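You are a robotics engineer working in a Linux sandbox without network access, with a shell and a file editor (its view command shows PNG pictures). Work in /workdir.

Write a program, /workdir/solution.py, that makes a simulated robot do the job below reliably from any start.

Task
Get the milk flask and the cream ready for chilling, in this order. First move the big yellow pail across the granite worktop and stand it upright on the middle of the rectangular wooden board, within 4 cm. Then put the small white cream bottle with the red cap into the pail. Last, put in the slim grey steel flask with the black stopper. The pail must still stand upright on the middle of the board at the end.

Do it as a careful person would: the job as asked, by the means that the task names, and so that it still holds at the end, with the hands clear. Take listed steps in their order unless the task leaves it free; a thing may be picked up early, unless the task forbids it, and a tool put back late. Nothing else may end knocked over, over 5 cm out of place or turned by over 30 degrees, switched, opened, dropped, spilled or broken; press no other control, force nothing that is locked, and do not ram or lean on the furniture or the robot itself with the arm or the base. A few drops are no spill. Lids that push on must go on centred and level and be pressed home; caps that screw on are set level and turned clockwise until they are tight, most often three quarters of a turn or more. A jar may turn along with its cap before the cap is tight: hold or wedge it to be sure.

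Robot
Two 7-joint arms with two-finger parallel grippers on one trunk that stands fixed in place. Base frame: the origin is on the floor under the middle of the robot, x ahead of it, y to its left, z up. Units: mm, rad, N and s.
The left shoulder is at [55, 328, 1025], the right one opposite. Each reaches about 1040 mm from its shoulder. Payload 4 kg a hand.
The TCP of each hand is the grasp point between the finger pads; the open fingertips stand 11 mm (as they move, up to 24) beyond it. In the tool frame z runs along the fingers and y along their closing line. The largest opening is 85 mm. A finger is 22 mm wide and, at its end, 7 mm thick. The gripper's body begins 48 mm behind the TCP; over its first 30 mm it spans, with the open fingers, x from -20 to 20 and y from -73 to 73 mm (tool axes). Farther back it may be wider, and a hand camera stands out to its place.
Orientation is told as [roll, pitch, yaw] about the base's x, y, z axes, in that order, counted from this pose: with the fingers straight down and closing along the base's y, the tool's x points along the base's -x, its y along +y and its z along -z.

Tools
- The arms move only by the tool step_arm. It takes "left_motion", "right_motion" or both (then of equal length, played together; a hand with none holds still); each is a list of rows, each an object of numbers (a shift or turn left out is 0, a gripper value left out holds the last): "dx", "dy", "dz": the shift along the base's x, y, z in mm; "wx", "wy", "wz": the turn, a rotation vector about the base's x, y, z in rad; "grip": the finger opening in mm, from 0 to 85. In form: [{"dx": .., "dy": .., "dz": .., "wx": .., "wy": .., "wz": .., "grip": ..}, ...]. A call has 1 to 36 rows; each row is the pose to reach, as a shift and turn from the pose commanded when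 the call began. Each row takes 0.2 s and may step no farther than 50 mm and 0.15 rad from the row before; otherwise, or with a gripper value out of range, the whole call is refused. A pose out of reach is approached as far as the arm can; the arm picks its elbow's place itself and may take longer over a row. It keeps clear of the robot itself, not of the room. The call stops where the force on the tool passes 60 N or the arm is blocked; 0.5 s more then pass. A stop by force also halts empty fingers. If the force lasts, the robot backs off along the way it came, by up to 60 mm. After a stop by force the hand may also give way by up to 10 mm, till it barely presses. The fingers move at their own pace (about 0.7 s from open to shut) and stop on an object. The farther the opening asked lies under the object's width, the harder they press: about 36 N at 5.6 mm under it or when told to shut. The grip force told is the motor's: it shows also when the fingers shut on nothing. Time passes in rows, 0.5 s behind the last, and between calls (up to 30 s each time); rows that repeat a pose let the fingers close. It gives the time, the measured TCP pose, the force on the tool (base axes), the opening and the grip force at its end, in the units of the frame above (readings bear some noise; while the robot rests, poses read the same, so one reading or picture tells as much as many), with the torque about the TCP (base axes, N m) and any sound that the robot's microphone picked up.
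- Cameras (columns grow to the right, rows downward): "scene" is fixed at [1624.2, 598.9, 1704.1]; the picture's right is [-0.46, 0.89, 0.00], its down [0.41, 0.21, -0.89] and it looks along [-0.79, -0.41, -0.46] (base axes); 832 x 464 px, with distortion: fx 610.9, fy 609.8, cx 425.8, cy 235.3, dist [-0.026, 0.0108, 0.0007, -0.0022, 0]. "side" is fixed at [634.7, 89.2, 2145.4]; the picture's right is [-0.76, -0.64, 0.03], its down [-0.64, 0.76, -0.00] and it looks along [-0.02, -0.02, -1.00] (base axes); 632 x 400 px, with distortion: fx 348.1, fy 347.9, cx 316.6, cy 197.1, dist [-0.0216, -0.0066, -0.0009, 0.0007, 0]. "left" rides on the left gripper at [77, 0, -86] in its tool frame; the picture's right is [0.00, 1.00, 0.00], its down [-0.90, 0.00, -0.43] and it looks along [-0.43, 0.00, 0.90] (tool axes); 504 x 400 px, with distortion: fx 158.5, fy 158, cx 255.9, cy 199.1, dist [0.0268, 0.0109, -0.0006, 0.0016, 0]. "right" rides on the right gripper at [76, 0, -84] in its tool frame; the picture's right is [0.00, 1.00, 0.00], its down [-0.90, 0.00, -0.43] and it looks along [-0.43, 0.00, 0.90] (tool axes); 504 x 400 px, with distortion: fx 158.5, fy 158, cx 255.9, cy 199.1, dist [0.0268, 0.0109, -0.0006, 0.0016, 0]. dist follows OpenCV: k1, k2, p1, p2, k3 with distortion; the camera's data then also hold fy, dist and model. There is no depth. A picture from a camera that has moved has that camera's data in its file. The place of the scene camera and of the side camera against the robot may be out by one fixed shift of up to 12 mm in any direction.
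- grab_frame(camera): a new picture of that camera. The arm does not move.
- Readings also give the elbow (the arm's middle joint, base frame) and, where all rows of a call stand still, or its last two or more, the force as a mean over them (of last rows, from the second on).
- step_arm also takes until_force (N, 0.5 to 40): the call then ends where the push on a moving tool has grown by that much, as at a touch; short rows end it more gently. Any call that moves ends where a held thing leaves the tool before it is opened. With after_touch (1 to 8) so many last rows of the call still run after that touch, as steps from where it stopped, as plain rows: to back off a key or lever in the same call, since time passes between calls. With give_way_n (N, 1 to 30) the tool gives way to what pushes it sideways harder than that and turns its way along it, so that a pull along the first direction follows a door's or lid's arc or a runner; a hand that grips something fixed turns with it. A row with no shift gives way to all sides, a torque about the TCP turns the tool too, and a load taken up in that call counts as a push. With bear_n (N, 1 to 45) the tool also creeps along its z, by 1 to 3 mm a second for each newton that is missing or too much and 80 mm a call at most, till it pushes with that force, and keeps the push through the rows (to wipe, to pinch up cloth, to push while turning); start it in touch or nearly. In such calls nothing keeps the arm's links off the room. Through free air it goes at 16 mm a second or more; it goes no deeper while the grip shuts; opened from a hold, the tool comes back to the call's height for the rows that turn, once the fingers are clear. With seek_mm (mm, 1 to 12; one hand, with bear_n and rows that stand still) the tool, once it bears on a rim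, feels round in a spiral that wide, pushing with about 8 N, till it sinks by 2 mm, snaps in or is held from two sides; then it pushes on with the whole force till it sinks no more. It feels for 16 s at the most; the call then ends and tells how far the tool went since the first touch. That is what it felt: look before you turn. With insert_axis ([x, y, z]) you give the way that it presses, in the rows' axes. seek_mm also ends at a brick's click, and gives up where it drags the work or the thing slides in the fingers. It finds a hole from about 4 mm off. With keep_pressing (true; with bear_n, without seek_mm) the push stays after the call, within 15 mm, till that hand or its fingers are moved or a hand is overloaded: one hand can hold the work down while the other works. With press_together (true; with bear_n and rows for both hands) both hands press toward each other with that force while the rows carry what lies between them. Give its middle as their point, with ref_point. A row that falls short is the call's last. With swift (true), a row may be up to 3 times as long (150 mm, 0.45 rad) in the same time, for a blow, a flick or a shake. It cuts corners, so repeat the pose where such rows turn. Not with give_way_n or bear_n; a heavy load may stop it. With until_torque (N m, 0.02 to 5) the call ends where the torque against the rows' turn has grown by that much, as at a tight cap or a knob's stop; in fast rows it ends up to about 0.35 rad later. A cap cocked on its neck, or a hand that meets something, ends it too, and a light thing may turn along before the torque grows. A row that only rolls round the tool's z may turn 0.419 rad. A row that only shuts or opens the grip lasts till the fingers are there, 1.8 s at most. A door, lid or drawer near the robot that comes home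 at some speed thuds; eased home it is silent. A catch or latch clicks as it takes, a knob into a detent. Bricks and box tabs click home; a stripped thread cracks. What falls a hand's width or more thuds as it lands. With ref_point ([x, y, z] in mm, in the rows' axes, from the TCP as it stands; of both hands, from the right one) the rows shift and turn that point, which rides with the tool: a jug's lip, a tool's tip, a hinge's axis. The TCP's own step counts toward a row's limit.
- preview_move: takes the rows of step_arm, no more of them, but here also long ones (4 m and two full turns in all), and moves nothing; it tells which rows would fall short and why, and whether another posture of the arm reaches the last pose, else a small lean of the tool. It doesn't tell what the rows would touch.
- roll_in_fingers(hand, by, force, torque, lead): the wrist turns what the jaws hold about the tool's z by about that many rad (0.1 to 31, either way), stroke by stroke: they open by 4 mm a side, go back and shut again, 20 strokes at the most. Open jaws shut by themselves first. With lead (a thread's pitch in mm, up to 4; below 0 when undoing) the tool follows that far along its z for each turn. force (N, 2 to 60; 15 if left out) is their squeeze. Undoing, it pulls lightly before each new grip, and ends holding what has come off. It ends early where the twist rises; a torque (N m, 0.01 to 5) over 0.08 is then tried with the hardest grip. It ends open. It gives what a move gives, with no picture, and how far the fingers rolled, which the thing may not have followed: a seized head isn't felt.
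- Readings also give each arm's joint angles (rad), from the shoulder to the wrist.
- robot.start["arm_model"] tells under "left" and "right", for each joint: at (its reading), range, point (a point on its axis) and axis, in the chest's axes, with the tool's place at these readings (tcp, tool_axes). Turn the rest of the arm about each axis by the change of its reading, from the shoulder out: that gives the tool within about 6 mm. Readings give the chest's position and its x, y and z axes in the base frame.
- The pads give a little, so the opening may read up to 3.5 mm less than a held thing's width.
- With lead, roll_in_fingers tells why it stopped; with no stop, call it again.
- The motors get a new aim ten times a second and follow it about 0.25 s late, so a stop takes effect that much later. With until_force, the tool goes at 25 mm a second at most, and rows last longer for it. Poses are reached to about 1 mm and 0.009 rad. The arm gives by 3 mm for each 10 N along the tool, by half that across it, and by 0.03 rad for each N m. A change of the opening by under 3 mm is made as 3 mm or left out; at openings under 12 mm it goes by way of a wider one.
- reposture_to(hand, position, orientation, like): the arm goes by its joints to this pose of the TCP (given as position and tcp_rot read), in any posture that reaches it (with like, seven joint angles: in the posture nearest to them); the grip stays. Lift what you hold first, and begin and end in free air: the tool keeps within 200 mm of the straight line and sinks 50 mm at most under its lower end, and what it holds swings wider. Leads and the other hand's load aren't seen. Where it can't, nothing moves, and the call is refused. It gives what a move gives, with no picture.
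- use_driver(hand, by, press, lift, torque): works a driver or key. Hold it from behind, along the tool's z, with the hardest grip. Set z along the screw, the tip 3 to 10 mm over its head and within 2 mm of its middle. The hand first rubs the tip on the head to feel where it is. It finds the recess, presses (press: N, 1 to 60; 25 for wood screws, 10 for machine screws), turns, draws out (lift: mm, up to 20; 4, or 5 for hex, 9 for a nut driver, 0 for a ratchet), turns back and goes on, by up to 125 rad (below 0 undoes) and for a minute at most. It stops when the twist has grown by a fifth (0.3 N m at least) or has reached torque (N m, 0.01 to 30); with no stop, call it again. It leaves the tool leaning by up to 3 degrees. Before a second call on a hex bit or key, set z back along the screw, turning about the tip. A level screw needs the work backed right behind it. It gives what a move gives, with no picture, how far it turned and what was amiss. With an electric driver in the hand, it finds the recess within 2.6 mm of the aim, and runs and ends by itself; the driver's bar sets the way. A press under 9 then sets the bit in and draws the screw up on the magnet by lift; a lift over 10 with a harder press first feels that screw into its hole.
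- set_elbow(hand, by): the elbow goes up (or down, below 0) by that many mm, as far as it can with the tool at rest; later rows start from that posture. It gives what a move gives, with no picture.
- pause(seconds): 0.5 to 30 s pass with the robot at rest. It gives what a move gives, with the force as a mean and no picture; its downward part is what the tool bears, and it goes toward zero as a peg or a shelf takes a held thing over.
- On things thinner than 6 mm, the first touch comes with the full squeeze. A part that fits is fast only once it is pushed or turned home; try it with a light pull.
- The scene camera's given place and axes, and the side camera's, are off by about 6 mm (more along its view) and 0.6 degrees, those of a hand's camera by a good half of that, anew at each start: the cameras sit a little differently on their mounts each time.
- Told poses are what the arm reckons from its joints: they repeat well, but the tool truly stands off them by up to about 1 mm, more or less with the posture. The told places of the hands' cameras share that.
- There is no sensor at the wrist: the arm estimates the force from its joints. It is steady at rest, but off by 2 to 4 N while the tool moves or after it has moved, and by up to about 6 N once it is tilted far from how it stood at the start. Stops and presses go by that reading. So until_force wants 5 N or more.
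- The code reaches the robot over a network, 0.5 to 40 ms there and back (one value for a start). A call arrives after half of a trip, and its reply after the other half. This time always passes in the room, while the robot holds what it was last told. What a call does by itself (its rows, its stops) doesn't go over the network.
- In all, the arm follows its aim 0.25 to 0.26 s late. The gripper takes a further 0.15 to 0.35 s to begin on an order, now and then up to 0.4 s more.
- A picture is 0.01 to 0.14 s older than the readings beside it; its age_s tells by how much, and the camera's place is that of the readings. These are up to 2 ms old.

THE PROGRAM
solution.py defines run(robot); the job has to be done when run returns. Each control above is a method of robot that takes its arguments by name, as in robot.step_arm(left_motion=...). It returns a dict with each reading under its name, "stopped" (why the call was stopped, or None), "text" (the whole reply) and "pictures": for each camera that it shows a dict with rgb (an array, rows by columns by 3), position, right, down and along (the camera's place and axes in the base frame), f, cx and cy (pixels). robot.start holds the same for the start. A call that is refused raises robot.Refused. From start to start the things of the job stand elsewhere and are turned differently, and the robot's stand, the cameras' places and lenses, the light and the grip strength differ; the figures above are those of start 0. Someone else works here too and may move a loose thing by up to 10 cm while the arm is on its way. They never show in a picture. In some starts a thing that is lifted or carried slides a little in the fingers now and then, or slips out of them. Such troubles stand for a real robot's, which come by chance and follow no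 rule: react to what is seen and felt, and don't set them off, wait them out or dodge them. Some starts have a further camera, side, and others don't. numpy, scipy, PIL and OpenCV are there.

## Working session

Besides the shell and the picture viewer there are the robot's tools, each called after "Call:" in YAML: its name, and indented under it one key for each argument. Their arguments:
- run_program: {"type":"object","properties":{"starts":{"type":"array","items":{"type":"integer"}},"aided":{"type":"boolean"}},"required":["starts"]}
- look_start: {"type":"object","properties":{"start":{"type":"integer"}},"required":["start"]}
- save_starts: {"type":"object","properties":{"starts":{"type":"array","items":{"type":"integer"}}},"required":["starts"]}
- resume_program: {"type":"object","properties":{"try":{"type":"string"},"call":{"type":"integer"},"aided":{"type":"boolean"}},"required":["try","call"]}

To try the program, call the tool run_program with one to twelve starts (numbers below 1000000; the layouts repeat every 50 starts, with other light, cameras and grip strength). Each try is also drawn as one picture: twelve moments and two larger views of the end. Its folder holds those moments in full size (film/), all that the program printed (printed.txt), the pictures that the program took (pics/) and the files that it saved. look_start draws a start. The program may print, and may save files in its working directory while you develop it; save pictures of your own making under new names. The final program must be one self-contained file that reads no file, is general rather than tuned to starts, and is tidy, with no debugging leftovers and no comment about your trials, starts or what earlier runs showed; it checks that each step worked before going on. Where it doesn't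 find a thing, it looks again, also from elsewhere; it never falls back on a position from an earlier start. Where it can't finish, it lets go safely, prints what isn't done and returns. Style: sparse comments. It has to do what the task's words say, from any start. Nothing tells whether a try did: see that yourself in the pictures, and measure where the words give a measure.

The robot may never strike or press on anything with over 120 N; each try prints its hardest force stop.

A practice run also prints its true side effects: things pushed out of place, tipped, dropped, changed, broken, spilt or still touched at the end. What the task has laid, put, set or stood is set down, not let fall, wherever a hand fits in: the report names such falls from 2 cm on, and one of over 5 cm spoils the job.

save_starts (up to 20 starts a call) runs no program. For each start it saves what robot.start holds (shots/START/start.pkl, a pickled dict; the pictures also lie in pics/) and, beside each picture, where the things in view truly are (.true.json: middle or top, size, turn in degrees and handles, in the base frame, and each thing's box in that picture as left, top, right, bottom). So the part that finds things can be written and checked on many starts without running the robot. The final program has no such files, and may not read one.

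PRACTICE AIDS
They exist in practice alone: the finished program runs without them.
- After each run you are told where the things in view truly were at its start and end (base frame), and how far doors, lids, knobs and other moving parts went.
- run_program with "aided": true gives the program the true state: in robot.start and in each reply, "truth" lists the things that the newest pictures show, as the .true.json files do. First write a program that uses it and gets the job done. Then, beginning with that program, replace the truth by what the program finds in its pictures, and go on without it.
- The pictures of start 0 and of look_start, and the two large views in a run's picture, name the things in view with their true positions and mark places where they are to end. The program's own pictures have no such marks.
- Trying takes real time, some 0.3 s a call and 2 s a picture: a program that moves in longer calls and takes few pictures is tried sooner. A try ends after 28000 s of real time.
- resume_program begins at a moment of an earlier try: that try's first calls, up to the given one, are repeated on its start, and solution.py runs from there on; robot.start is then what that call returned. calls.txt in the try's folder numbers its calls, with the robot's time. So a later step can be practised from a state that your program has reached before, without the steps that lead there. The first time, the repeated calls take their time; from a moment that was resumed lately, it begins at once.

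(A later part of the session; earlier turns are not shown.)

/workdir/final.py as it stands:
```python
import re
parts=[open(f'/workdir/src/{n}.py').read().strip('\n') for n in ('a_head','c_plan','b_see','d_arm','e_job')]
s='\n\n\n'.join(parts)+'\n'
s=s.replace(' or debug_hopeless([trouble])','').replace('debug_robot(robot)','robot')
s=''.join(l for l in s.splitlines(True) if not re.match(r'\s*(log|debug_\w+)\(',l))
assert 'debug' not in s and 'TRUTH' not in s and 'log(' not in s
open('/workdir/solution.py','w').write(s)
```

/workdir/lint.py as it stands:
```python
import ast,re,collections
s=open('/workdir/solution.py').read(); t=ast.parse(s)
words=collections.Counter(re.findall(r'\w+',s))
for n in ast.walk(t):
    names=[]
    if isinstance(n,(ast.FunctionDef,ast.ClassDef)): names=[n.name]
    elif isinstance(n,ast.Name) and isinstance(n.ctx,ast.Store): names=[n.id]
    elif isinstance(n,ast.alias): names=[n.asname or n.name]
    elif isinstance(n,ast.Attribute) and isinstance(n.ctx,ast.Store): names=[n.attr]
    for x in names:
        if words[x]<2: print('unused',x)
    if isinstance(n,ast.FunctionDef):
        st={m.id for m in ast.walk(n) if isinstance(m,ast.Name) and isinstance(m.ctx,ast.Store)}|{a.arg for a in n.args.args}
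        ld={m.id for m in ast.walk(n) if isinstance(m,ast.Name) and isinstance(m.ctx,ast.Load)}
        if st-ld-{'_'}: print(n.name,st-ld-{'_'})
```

Call:
run_program:
  starts: [304,309,317,322,333,346]
  aided: true

```text
start 304: the program ran to its end; ended at 378 s after 211 calls; force stops 0; side effects: none; picture: runs/034_start304/film.png
truly, at the start (base frame, mm): bucket middle [673.0, 362.0, 1032.0], turned -133.0 degrees; wooden board middle [894.0, 153.0, 908.0], turned -43.0 degrees; cream bottle middle [840.0, -63.0, 984.0], turned 145.0 degrees; pail top [673.0, 362.0, 904.0], turned -133.0 degrees; steel flask middle [903.0, -262.0, 1017.0], turned 134.0 degrees; bucket handle middle [576.0, 453.0, 1138.0], turned to 93.0 degrees (shut 93.0, open -93.0); oven temperature knob middle [512.0, -390.0, 792.0], turned to 0.0 degrees (shut 0.0, open 255.0); black scarf middle [245.0, 626.0, 946.0], its own corners [[226.0, 807.0, 903.0], [120.0, 635.0, 846.0], [260.0, 505.0, 851.0], [415.0, 615.0, 906.0]], 46% lying open; oven function knob middle [417.0, -491.0, 792.0], turned to 0.0 degrees (shut 0.0, open 120.0); oven timer knob middle [603.0, -292.0, 792.0], turned to 0.0 degrees (shut 0.0, open 240.0); front left burner knob middle [325.0, -591.0, 792.0], turned to 0.0 degrees (shut 0.0, open 180.0)
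truly, at the end (base frame, mm): bucket middle [881.0, 155.0, 1048.0], turned -164.0 degrees; wooden board middle [894.0, 153.0, 908.0], turned -43.0 degrees; cream bottle middle [925.0, 189.0, 1004.0], turned 176.0 degrees; pail top [881.0, 155.0, 920.0], turned -164.0 degrees; steel flask middle [899.0, 109.0, 1037.0], turned 151.0 degrees; bucket handle middle [845.0, 283.0, 1154.0], turned to 93.0 degrees (shut 93.0, open -93.0)
truly, parts that move: bucket handle turns from 93 (shut) to -93 (open) degrees: 93 at the start, 93 to 93 on the way, 93 at the end; oven temperature knob turns from 0 (shut) to 255 (open) degrees: 0 at the start, 0 to 0 on the way, 0 at the end; oven function knob turns from 0 (shut) to 120 (open) degrees: 0 at the start, 0 to 0 on the way, 0 at the end; oven timer knob turns from 0 (shut) to 240 (open) degrees: 0 at the start, 0 to 0 on the way, 0 at the end; front left burner knob turns from 0 (shut) to 180 (open) degrees: 0 at the start, 0 to 0 on the way, 0 at the end; kettle switch turns from 0 (shut) to 14 (open) degrees: 0 at the start, 0 to 0 on the way, 0 at the end; kettle lid turns from 0 (shut) to 82 (open) degrees: -0 at the start, -0 to -0 on the way, -0 at the end
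Looking again: the load slipped out of the left hand.
Looking again: injected drop.
Looking again: injected drop.
Done: the pail stands on the board with the cream and the flask in it.

start 309: the program ran to its end; ended at 208 s after 115 calls; force stops 0; side effects: none; picture: runs/034_start309/film.png
truly, at the start (base frame, mm): bucket middle [648.0, 252.0, 1032.0], turned -50.0 degrees; wooden board middle [885.0, 79.0, 908.0], turned -141.0 degrees; cream bottle middle [676.0, -269.0, 984.0], turned 12.0 degrees; pail top [648.0, 252.0, 904.0], turned -50.0 degrees; steel flask middle [810.0, -273.0, 1017.0], turned -124.0 degrees; bucket handle middle [547.0, 166.0, 1138.0], turned to 93.0 degrees (shut 93.0, open -93.0); lid middle [676.0, -269.0, 1063.0], turned 12.0 degrees; black scarf middle [307.0, 606.0, 946.0], its own corners [[314.0, 787.0, 903.0], [184.0, 632.0, 846.0], [305.0, 484.0, 851.0], [474.0, 571.0, 906.0]], 46% lying open; oven temperature knob middle [428.0, -438.0, 792.0], turned to 0.0 degrees (shut 0.0, open 255.0); oven timer knob middle [532.0, -354.0, 792.0], turned to 0.0 degrees (shut 0.0, open 240.0); oven function knob middle [321.0, -525.0, 792.0], turned to 0.0 degrees (shut 0.0, open 120.0); steel flask stopper middle [810.0, -273.0, 1127.0], turned -124.0 degrees; linen cloth middle [428.0, 717.0, 915.0], its own corners [[341.0, 1094.0, 901.0], [86.0, 805.0, 901.0], [469.0, 327.0, 901.0], [755.0, 568.0, 905.0]], 73% lying open
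truly, at the end (base frame, mm): bucket middle [871.0, 87.0, 1048.0], turned -38.0 degrees; wooden board middle [885.0, 79.0, 908.0], turned -141.0 degrees; cream bottle middle [599.0, -13.0, 31.0], turned -11.0 degrees; pail top [871.0, 87.0, 920.0], turned -38.0 degrees; steel flask middle [810.0, -273.0, 1017.0], turned -124.0 degrees; steel flask stopper middle [810.0, -273.0, 1127.0], turned -124.0 degrees
truly, parts that move: bucket handle turns from 93 (shut) to -93 (open) degrees: 93 at the start, 93 to 93 on the way, 93 at the end; oven temperature knob turns from 0 (shut) to 255 (open) degrees: 0 at the start, 0 to 0 on the way, 0 at the end; oven timer knob turns from 0 (shut) to 240 (open) degrees: 0 at the start, 0 to 0 on the way, 0 at the end; oven function knob turns from 0 (shut) to 120 (open) degrees: 0 at the start, 0 to 0 on the way, 0 at the end; kettle switch turns from 0 (shut) to 14 (open) degrees: 0 at the start, 0 to 0 on the way, 0 at the end
Looking again: injected drop.
Looking again: the cream bottle is nowhere to be seen.
Not done: the cream bottle is not in the pail; the steel flask is not in the pail.

start 317: the program ran to its end; ended at 583 s after 292 calls; force stops 0; side effects: none; picture: runs/034_start317/film.png
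truly, at the start (base frame, mm): bucket middle [590.0, 217.0, 1032.0], turned 37.0 degrees; wooden board middle [838.0, 13.0, 908.0], turned 38.0 degrees; cream bottle middle [687.0, -265.0, 984.0], turned 45.0 degrees; pail top [590.0, 217.0, 904.0], turned 37.0 degrees; steel flask middle [788.0, -476.0, 1017.0], turned 167.0 degrees; lid middle [687.0, -265.0, 1063.0], turned 45.0 degrees; black scarf middle [248.0, 580.0, 946.0], its own corners [[255.0, 762.0, 903.0], [125.0, 606.0, 846.0], [247.0, 459.0, 851.0], [415.0, 546.0, 906.0]], 46% lying open; oven timer knob middle [476.0, -379.0, 792.0], turned to 0.0 degrees (shut 0.0, open 240.0); oven temperature knob middle [372.0, -463.0, 792.0], turned to 0.0 degrees (shut 0.0, open 255.0); bucket handle middle [670.0, 112.0, 1138.0], turned to 93.0 degrees (shut 93.0, open -93.0); oven function knob middle [265.0, -550.0, 792.0], turned to 0.0 degrees (shut 0.0, open 120.0); linen cloth middle [370.0, 692.0, 915.0], its own corners [[281.0, 1068.0, 901.0], [27.0, 779.0, 901.0], [411.0, 301.0, 901.0], [697.0, 544.0, 905.0]], 73% lying open; bombilla straw middle [696.0, 533.0, 990.0], turned 61.0 degrees; spectacles middle [354.0, 788.0, 982.0], turned -167.0 degrees; steel mate cup middle [703.0, 553.0, 945.0], turned -141.0 degrees; steel flask stopper middle [788.0, -476.0, 1127.0], turned 167.0 degrees
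truly, at the end (base frame, mm): bucket middle [835.0, 16.0, 1048.0], turned 48.0 degrees; wooden board middle [838.0, 13.0, 908.0], turned 38.0 degrees; cream bottle middle [886.0, 36.0, 1004.0], turned -117.0 degrees; pail top [835.0, 16.0, 920.0], turned 48.0 degrees; steel flask middle [840.0, -35.0, 1037.0], turned -168.0 degrees
truly, parts that move: oven timer knob turns from 0 (shut) to 240 (open) degrees: 0 at the start, 0 to 0 on the way, 0 at the end; oven temperature knob turns from 0 (shut) to 255 (open) degrees: 0 at the start, 0 to 0 on the way, 0 at the end; bucket handle turns from 93 (shut) to -93 (open) degrees: 93 at the start, 93 to 93 on the way, 93 at the end; oven function knob turns from 0 (shut) to 120 (open) degrees: 0 at the start, 0 to 0 on the way, 0 at the end; kettle switch turns from 0 (shut) to 14 (open) degrees: 0 at the start, 0 to 0 on the way, 0 at the end; kettle lid turns from 0 (shut) to 82 (open) degrees: -0 at the start, -0 to -0 on the way, -0 at the end
Looking again: injected drop.
Looking again: injected drop.
Done: the pail stands on the board with the cream and the flask in it.

start 322: the program ran to its end; ended at 535 s after 246 calls; force stops 0; side effects: none; picture: runs/034_start322/film.png
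truly, at the start (base frame, mm): bucket middle [656.0, 276.0, 1032.0], turned -137.0 degrees; wooden board middle [861.0, 84.0, 908.0], turned -137.0 degrees; cream bottle middle [717.0, -269.0, 984.0], turned 45.0 degrees; pail top [656.0, 276.0, 904.0], turned -137.0 degrees; steel flask middle [847.0, -414.0, 1017.0], turned -143.0 degrees; bucket handle middle [567.0, 374.0, 1138.0], turned to 93.0 degrees (shut 93.0, open -93.0); black scarf middle [249.0, 572.0, 946.0], its own corners [[245.0, 753.0, 903.0], [125.0, 590.0, 846.0], [256.0, 450.0, 851.0], [418.0, 548.0, 906.0]], 46% lying open; lid middle [717.0, -269.0, 1063.0], turned 45.0 degrees; oven temperature knob middle [438.0, -462.0, 792.0], turned to 0.0 degrees (shut 0.0, open 255.0); oven timer knob middle [536.0, -372.0, 792.0], turned to 0.0 degrees (shut 0.0, open 240.0); oven function knob middle [336.0, -556.0, 792.0], turned to 0.0 degrees (shut 0.0, open 120.0); linen cloth middle [364.0, 690.0, 915.0], its own corners [[252.0, 1061.0, 901.0], [16.0, 756.0, 901.0], [429.0, 303.0, 901.0], [699.0, 563.0, 905.0]], 73% lying open; spectacles middle [342.0, 785.0, 982.0], turned -163.0 degrees; bombilla straw middle [699.0, 552.0, 990.0], turned 65.0 degrees; steel mate cup middle [705.0, 572.0, 945.0], turned -137.0 degrees
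truly, at the end (base frame, mm): bucket middle [855.0, 87.0, 1048.0], turned -156.0 degrees; wooden board middle [861.0, 84.0, 908.0], turned -137.0 degrees; cream bottle middle [884.0, 41.0, 1004.0], turned 28.0 degrees; pail top [855.0, 87.0, 920.0], turned -156.0 degrees; steel flask middle [877.0, 129.0, 1037.0], turned -108.0 degrees; bucket handle middle [800.0, 208.0, 1154.0], turned to 93.0 degrees (shut 93.0, open -93.0)
truly, parts that move: bucket handle turns from 93 (shut) to -93 (open) degrees: 93 at the start, 93 to 93 on the way, 93 at the end; oven temperature knob turns from 0 (shut) to 255 (open) degrees: 0 at the start, 0 to 0 on the way, 0 at the end; oven timer knob turns from 0 (shut) to 240 (open) degrees: 0 at the start, 0 to 0 on the way, 0 at the end; oven function knob turns from 0 (shut) to 120 (open) degrees: 0 at the start, 0 to 0 on the way, 0 at the end; kettle switch turns from 0 (shut) to 14 (open) degrees: 0 at the start, 0 to 0 on the way, 0 at the end; kettle lid turns from 0 (shut) to 82 (open) degrees: -0 at the start, -0 to -0 on the way, -0 at the end
Looking again: injected drop.
Looking again: injected drop.
Done: the pail stands on the board with the cream and the flask in it.

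start 333: the program ran to its end; ended at 187 s after 88 calls; force stops 0; side effects: cream was dropped, not set down; cream bottle was let fall 32 cm into its place; picture: runs/034_start333/film.png
truly, at the start (base frame, mm): bucket middle [615.0, 355.0, 1032.0], turned -129.0 degrees; wooden board middle [846.0, 196.0, 908.0], turned -129.0 degrees; cream bottle middle [983.0, 79.0, 984.0], turned -171.0 degrees; pail top [615.0, 355.0, 904.0], turned -129.0 degrees; steel flask middle [844.0, -221.0, 1017.0], turned -1.0 degrees; bucket handle middle [511.0, 437.0, 1138.0], turned to 93.0 degrees (shut 93.0, open -93.0); oven temperature knob middle [512.0, -408.0, 792.0], turned to 0.0 degrees (shut 0.0, open 255.0); black scarf middle [167.0, 584.0, 946.0], its own corners [[135.0, 763.0, 903.0], [42.0, 583.0, 846.0], [192.0, 465.0, 851.0], [338.0, 587.0, 906.0]], 46% lying open; oven function knob middle [426.0, -516.0, 792.0], turned to 0.0 degrees (shut 0.0, open 120.0); oven timer knob middle [595.0, -304.0, 792.0], turned to 0.0 degrees (shut 0.0, open 240.0); bombilla straw middle [615.0, 634.0, 990.0], turned 74.0 degrees; steel mate cup middle [617.0, 655.0, 945.0], turned -129.0 degrees; front left burner knob middle [341.0, -623.0, 792.0], turned to 0.0 degrees (shut 0.0, open 180.0)
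truly, at the end (base frame, mm): bucket middle [615.0, 355.0, 1032.0], turned -129.0 degrees; wooden board middle [846.0, 196.0, 908.0], turned -129.0 degrees; cream bottle middle [1081.0, 114.0, 931.0], turned 80.0 degrees; pail top [615.0, 355.0, 904.0], turned -129.0 degrees; steel flask middle [844.0, -221.0, 1017.0], turned -1.0 degrees; bucket handle middle [511.0, 437.0, 1138.0], turned to 93.0 degrees (shut 93.0, open -93.0); steel flask stopper middle [844.0, -221.0, 1127.0], turned -1.0 degrees
truly, parts that move: bucket handle turns from 93 (shut) to -93 (open) degrees: 93 at the start, 93 to 93 on the way, 93 at the end; oven temperature knob turns from 0 (shut) to 255 (open) degrees: 0 at the start, 0 to 0 on the way, 0 at the end; oven function knob turns from 0 (shut) to 120 (open) degrees: 0 at the start, 0 to 0 on the way, 0 at the end; oven timer knob turns from 0 (shut) to 240 (open) degrees: 0 at the start, 0 to 0 on the way, 0 at the end; front left burner knob turns from 0 (shut) to 180 (open) degrees: 0 at the start, 0 to 0 on the way, 0 at the end; kettle switch turns from 0 (shut) to 14 (open) degrees: 0 at the start, 0 to 0 on the way, 0 at the end; kettle lid turns from 0 (shut) to 82 (open) degrees: -0 at the start, -0 to -0 on the way, -0 at the end
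Looking again: injected drop.
Looking again: there is no way to pick up the fallen cream bottle.
Not done: the pail is not on the middle of the board; the cream bottle is not in the pail; the steel flask is not in the pail.

start 346: the program ran to its end; ended at 519 s after 265 calls; force stops 0; side effects: none; picture: runs/034_start346/film.png
truly, at the start (base frame, mm): bucket middle [692.0, 317.0, 1032.0], turned -139.0 degrees; wooden board middle [892.0, 120.0, 908.0], turned -139.0 degrees; cream bottle middle [759.0, -312.0, 984.0], turned 109.0 degrees; pail top [692.0, 317.0, 904.0], turned -139.0 degrees; steel flask middle [866.0, -406.0, 1017.0], turned 67.0 degrees; bucket handle middle [604.0, 416.0, 1138.0], turned to 93.0 degrees (shut 93.0, open -93.0); black scarf middle [291.0, 621.0, 946.0], its own corners [[290.0, 802.0, 903.0], [167.0, 641.0, 846.0], [294.0, 499.0, 851.0], [459.0, 593.0, 906.0]], 46% lying open; oven temperature knob middle [458.0, -417.0, 792.0], turned to 0.0 degrees (shut 0.0, open 255.0); oven function knob middle [354.0, -508.0, 792.0], turned to 0.0 degrees (shut 0.0, open 120.0); oven timer knob middle [558.0, -328.0, 792.0], turned to 0.0 degrees (shut 0.0, open 240.0); lid middle [759.0, -312.0, 1063.0], turned 109.0 degrees; front left burner knob middle [252.0, -598.0, 792.0], turned to 0.0 degrees (shut 0.0, open 180.0)
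truly, at the end (base frame, mm): bucket middle [905.0, 148.0, 1048.0], turned -163.0 degrees; wooden board middle [892.0, 120.0, 908.0], turned -139.0 degrees; cream bottle middle [936.0, 171.0, 1006.0], turned -81.0 degrees; pail top [905.0, 148.0, 920.0], turned -163.0 degrees; steel flask middle [852.0, 171.0, 1037.0], turned 105.0 degrees; bucket handle middle [866.0, 275.0, 1154.0], turned to 93.0 degrees (shut 93.0, open -93.0); steel flask stopper middle [852.0, 171.0, 1147.0], turned 105.0 degrees
truly, parts that move: bucket handle turns from 93 (shut) to -93 (open) degrees: 93 at the start, 93 to 93 on the way, 93 at the end; oven temperature knob turns from 0 (shut) to 255 (open) degrees: 0 at the start, 0 to 0 on the way, 0 at the end; oven function knob turns from 0 (shut) to 120 (open) degrees: 0 at the start, 0 to 0 on the way, 0 at the end; oven timer knob turns from 0 (shut) to 240 (open) degrees: 0 at the start, 0 to 0 on the way, 0 at the end; front left burner knob turns from 0 (shut) to 180 (open) degrees: 0 at the start, 0 to 0 on the way, 0 at the end; kettle switch turns from 0 (shut) to 14 (open) degrees: 0 at the start, 0 to 0 on the way, 0 at the end; kettle lid turns from 0 (shut) to 82 (open) degrees: -0 at the start, -0 to -0 on the way, -0 at the end
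Looking again: injected drop.
Looking again: injected drop.
Done: the pail stands on the board with the cream and the flask in it.
```

```bash
cd /workdir; for s in 309 346; do echo == $s; grep -v "vote\|track\|mount\|lying (" runs/034_start$s/log.txt | cut -c1-200; done; grep INJECT runs/030*/log.txt runs/034_start333/log.txt
```

```text
== 309
cams ['scene', 'right', 'left']
SURVEY f15 t59 off 293 bucke [648. 253.] e[0. 1.] woode [884.  79.] e[-1.  0.] cream [ 672. -269.] e[-4.  0.] steel [ 807. -274.] e[-3. -1.]
  spout lead 15.04
haul left 0.87 -1 [89. 99.] [869.6  85.  916. ] spout err -1.0
    over [864.0, 88.0, 1085.0] tilt 1 948.0 op 10.3 F [ 0.1  0.9 -6.4]
    stopped: stopped in row 8 (left hand): the force on the tool changed by as much as was asked; the c
  down [0.1 0.8 4.7]
SURVEY f25 t106 off 18 bucke [868.  89.] e[-3.  2.] woode [885.  81.] e[-0.  2.] cream [ 674. -267.] e[-2.  2.] steel [ 806. -274.] e[-4. -1.]
carry cream bottle left pitch 47 skews 0 -6 [895.6  40.9 920. ] merit 16 STOW
INJECT [ 669.9 -262.6 1115.4] [0.2 0.4 0. ]
TROUBLE injected drop 132.1
TROUBLE the cream bottle is nowhere to be seen 207.5
== 346
cams ['scene', 'right', 'left', 'side']
SURVEY f16 t59 off 281 bucke [690. 314.] e[-2. -3.] woode [895. 121.] e[3. 1.] cream [ 761. -310.] e[2. 2.] steel [ 866. -408.] e[-0. -2.]
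  spout lead 21.55
haul left 0.87 1 [ -95. -125.] [879.7 125.1 916. ] spout err 4.0
    over [877.0, 125.0, 1094.0] tilt 1 957.0 op 10.0 F [ 1.8 -1.4 -5.1]
    stopped: stopped in row 10 (left hand): the force on the tool changed by as much as was asked; the 
  down [-1.   1.2  0.7]
SURVEY f28 t109 off 15 bucke [877. 125.] e[-2.  1.] woode [892. 124.] e[-0.  4.] cream [ 759. -309.] e[0. 3.] steel [ 864. -408.] e[-2. -2.]
carry cream bottle right pitch 43 skews 0 0 [ 717.9 -207.3  900. ] merit 15 RELAY
INJECT [ 752.5 -312.7 1085.5] [-0.1 -0.5  0. ]
TROUBLE injected drop 148.0
SURVEY f41 t170 off 14 bucke [878. 126.] e[-1.  2.] woode [891. 123.] e[-1.  3.] cream [ 757. -153.] e[-3.  1.] TILT90 steel [ 866. -408.] e[-0. -2.]
  rescue merits [79. 79. 79. 78. 78. 78.]
rescue right [ 757.4 -152.7  931.     3. ] grip [ 738.7 -150.4  937. ] [   5.2   59.3 -162.7] goal [ 770.9 -279.6 1004.4] [-4.2 29.5  0. ]
    angles [170.3 168.9] 78.0
    over [777.0, -280.0, 1015.0] tilt 1 931.0 op 61.6 F [ 2.6  1.  -0.1]
    stopped: stopped in row 13 (right hand): the force on the tool changed by as much as was asked; the
  down stopped in row 13 (right hand): the force on the tool changed by as much as was asked; the commanded pose now lies on the row's line, as far along as the tool got [ 0.7 -0.1 -3. ] [ 0.3  0.6  0
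SURVEY f50 t248 off 14 bucke [878. 126.] e[-1.  2.] woode [892. 123.] e[-0.  3.] cream [ 776. -279.] e[ 0. -0.] steel [ 865. -408.] e[-1. -2.]
carry cream bottle right pitch 41 skews 0 0 [ 771.5 -163.2  900. ] merit 14 RELAY
INJECT [ 769.2 -281.3 1084.9] [ 0.4 -0.3  0. ]
TROUBLE injected drop 286.7
SURVEY f62 t302 off 14 bucke [878. 126.] e[-1.  2.] woode [891. 122.] e[-1.  2.] cream [ 749. -244.] e[-33. -10.] TILT25 steel [ 865. -408.] e[-1. -2.]
carry cream bottle left pitch 45 skews 0 12 [928.3 148.6 920. ] merit 14 STOW
    over [868.0, 188.0, 1301.0] tilt 34 1208.0 op 36.4 F [ 2.5 -0.4 -4.4]
  down None [-1.  -0.6  8.5]
SURVEY f75 t364 off 29 bucke [904. 149.] e[-1.  1.] woode [892. 123.] e[-0.  3.] cream [913. 145.] e[-23. -26.] TILT25 steel [ 866. -408.] e[-0. -2.]
carry steel flask right pitch 41 skews 0 0 [ 711.1 -227.6  900. ] merit -34 RELAY
  down None [ 0.1 -0.2  4.9]
SURVEY f88 t421 off 29 bucke [904. 149.] e[-1.  1.] woode [892. 122.] e[0. 2.] cream [913. 145.] e[-23. -26.] TILT25 steel [ 714. -227.] e[0. 0.]
carry steel flask left pitch 47 skews 0 -6 [853.7 171.4 920. ] merit -34 STOW
    over [794.0, 186.0, 1329.0] tilt 16 1202.0 op 67.6 F [ 2.   0.2 -4. ]
  down None [-0.6 -0.1  5.4]
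   area 0.28
   area 0.28
   area 0.28
   area 0.5
SURVEY f108 t519 off 29 bucke [904. 149.] e[-1.  1.] woode [892. 123.] e[-0.  3.] cream [913. 145.] e[-23. -26.] TILT25 steel [853. 171.] e[1. 0.]
runs/030_start102/log.txt:INJECT [ 819.3  -67.2 1116.9] [0.  0.5 0. ]
runs/030_start102/log.txt:INJECT [ 840.6 -207.8 1091.8] [-0.2  0.4  0. ]
runs/030_start102/log.txt:INJECT [ 760.8 -185.9 1119.6] [ 0.1 -0.1  0. ]
runs/030_start110/log.txt:INJECT [ 707.    78.1 1362.4] [ 0.1 -0.1  0. ]
runs/030_start128/log.txt:INJECT [ 620.3 -223.  1086.2] [ 0.3 -0.4  0. ]
runs/030_start128/log.txt:INJECT [ 615.5 -212.6 1090.2] [0.2 0.5 0. ]
runs/030_start128/log.txt:INJECT [ 646.1 -105.1 1272.3] [-0.1  0.1  0. ]
runs/030_start139/log.txt:INJECT [ 773.8  -67.  1085.9] [ 0.5 -0.2  0. ]
runs/030_start139/log.txt:INJECT [ 783.7   83.  1086.1] [0.5 0.1 0. ]
runs/030_start141/log.txt:INJECT [ 829.4 -151.1 1085.1] [-0.2 -0.5  0. ]
runs/034_start333/log.txt:INJECT [ 935.6  125.3 1331.6] [-0.1 -0.1  0. ]
```

```bash
cd /workdir && python3 final.py && python3 lint.py; wc -l solution.py; awk 'length>120' solution.py | wc -l; python3 -c "import solution"; cp solution.py solution_final_v2.py; cp -r src src_v5
```

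```text
lying_match {'margin'}
1521 solution.py
0
```

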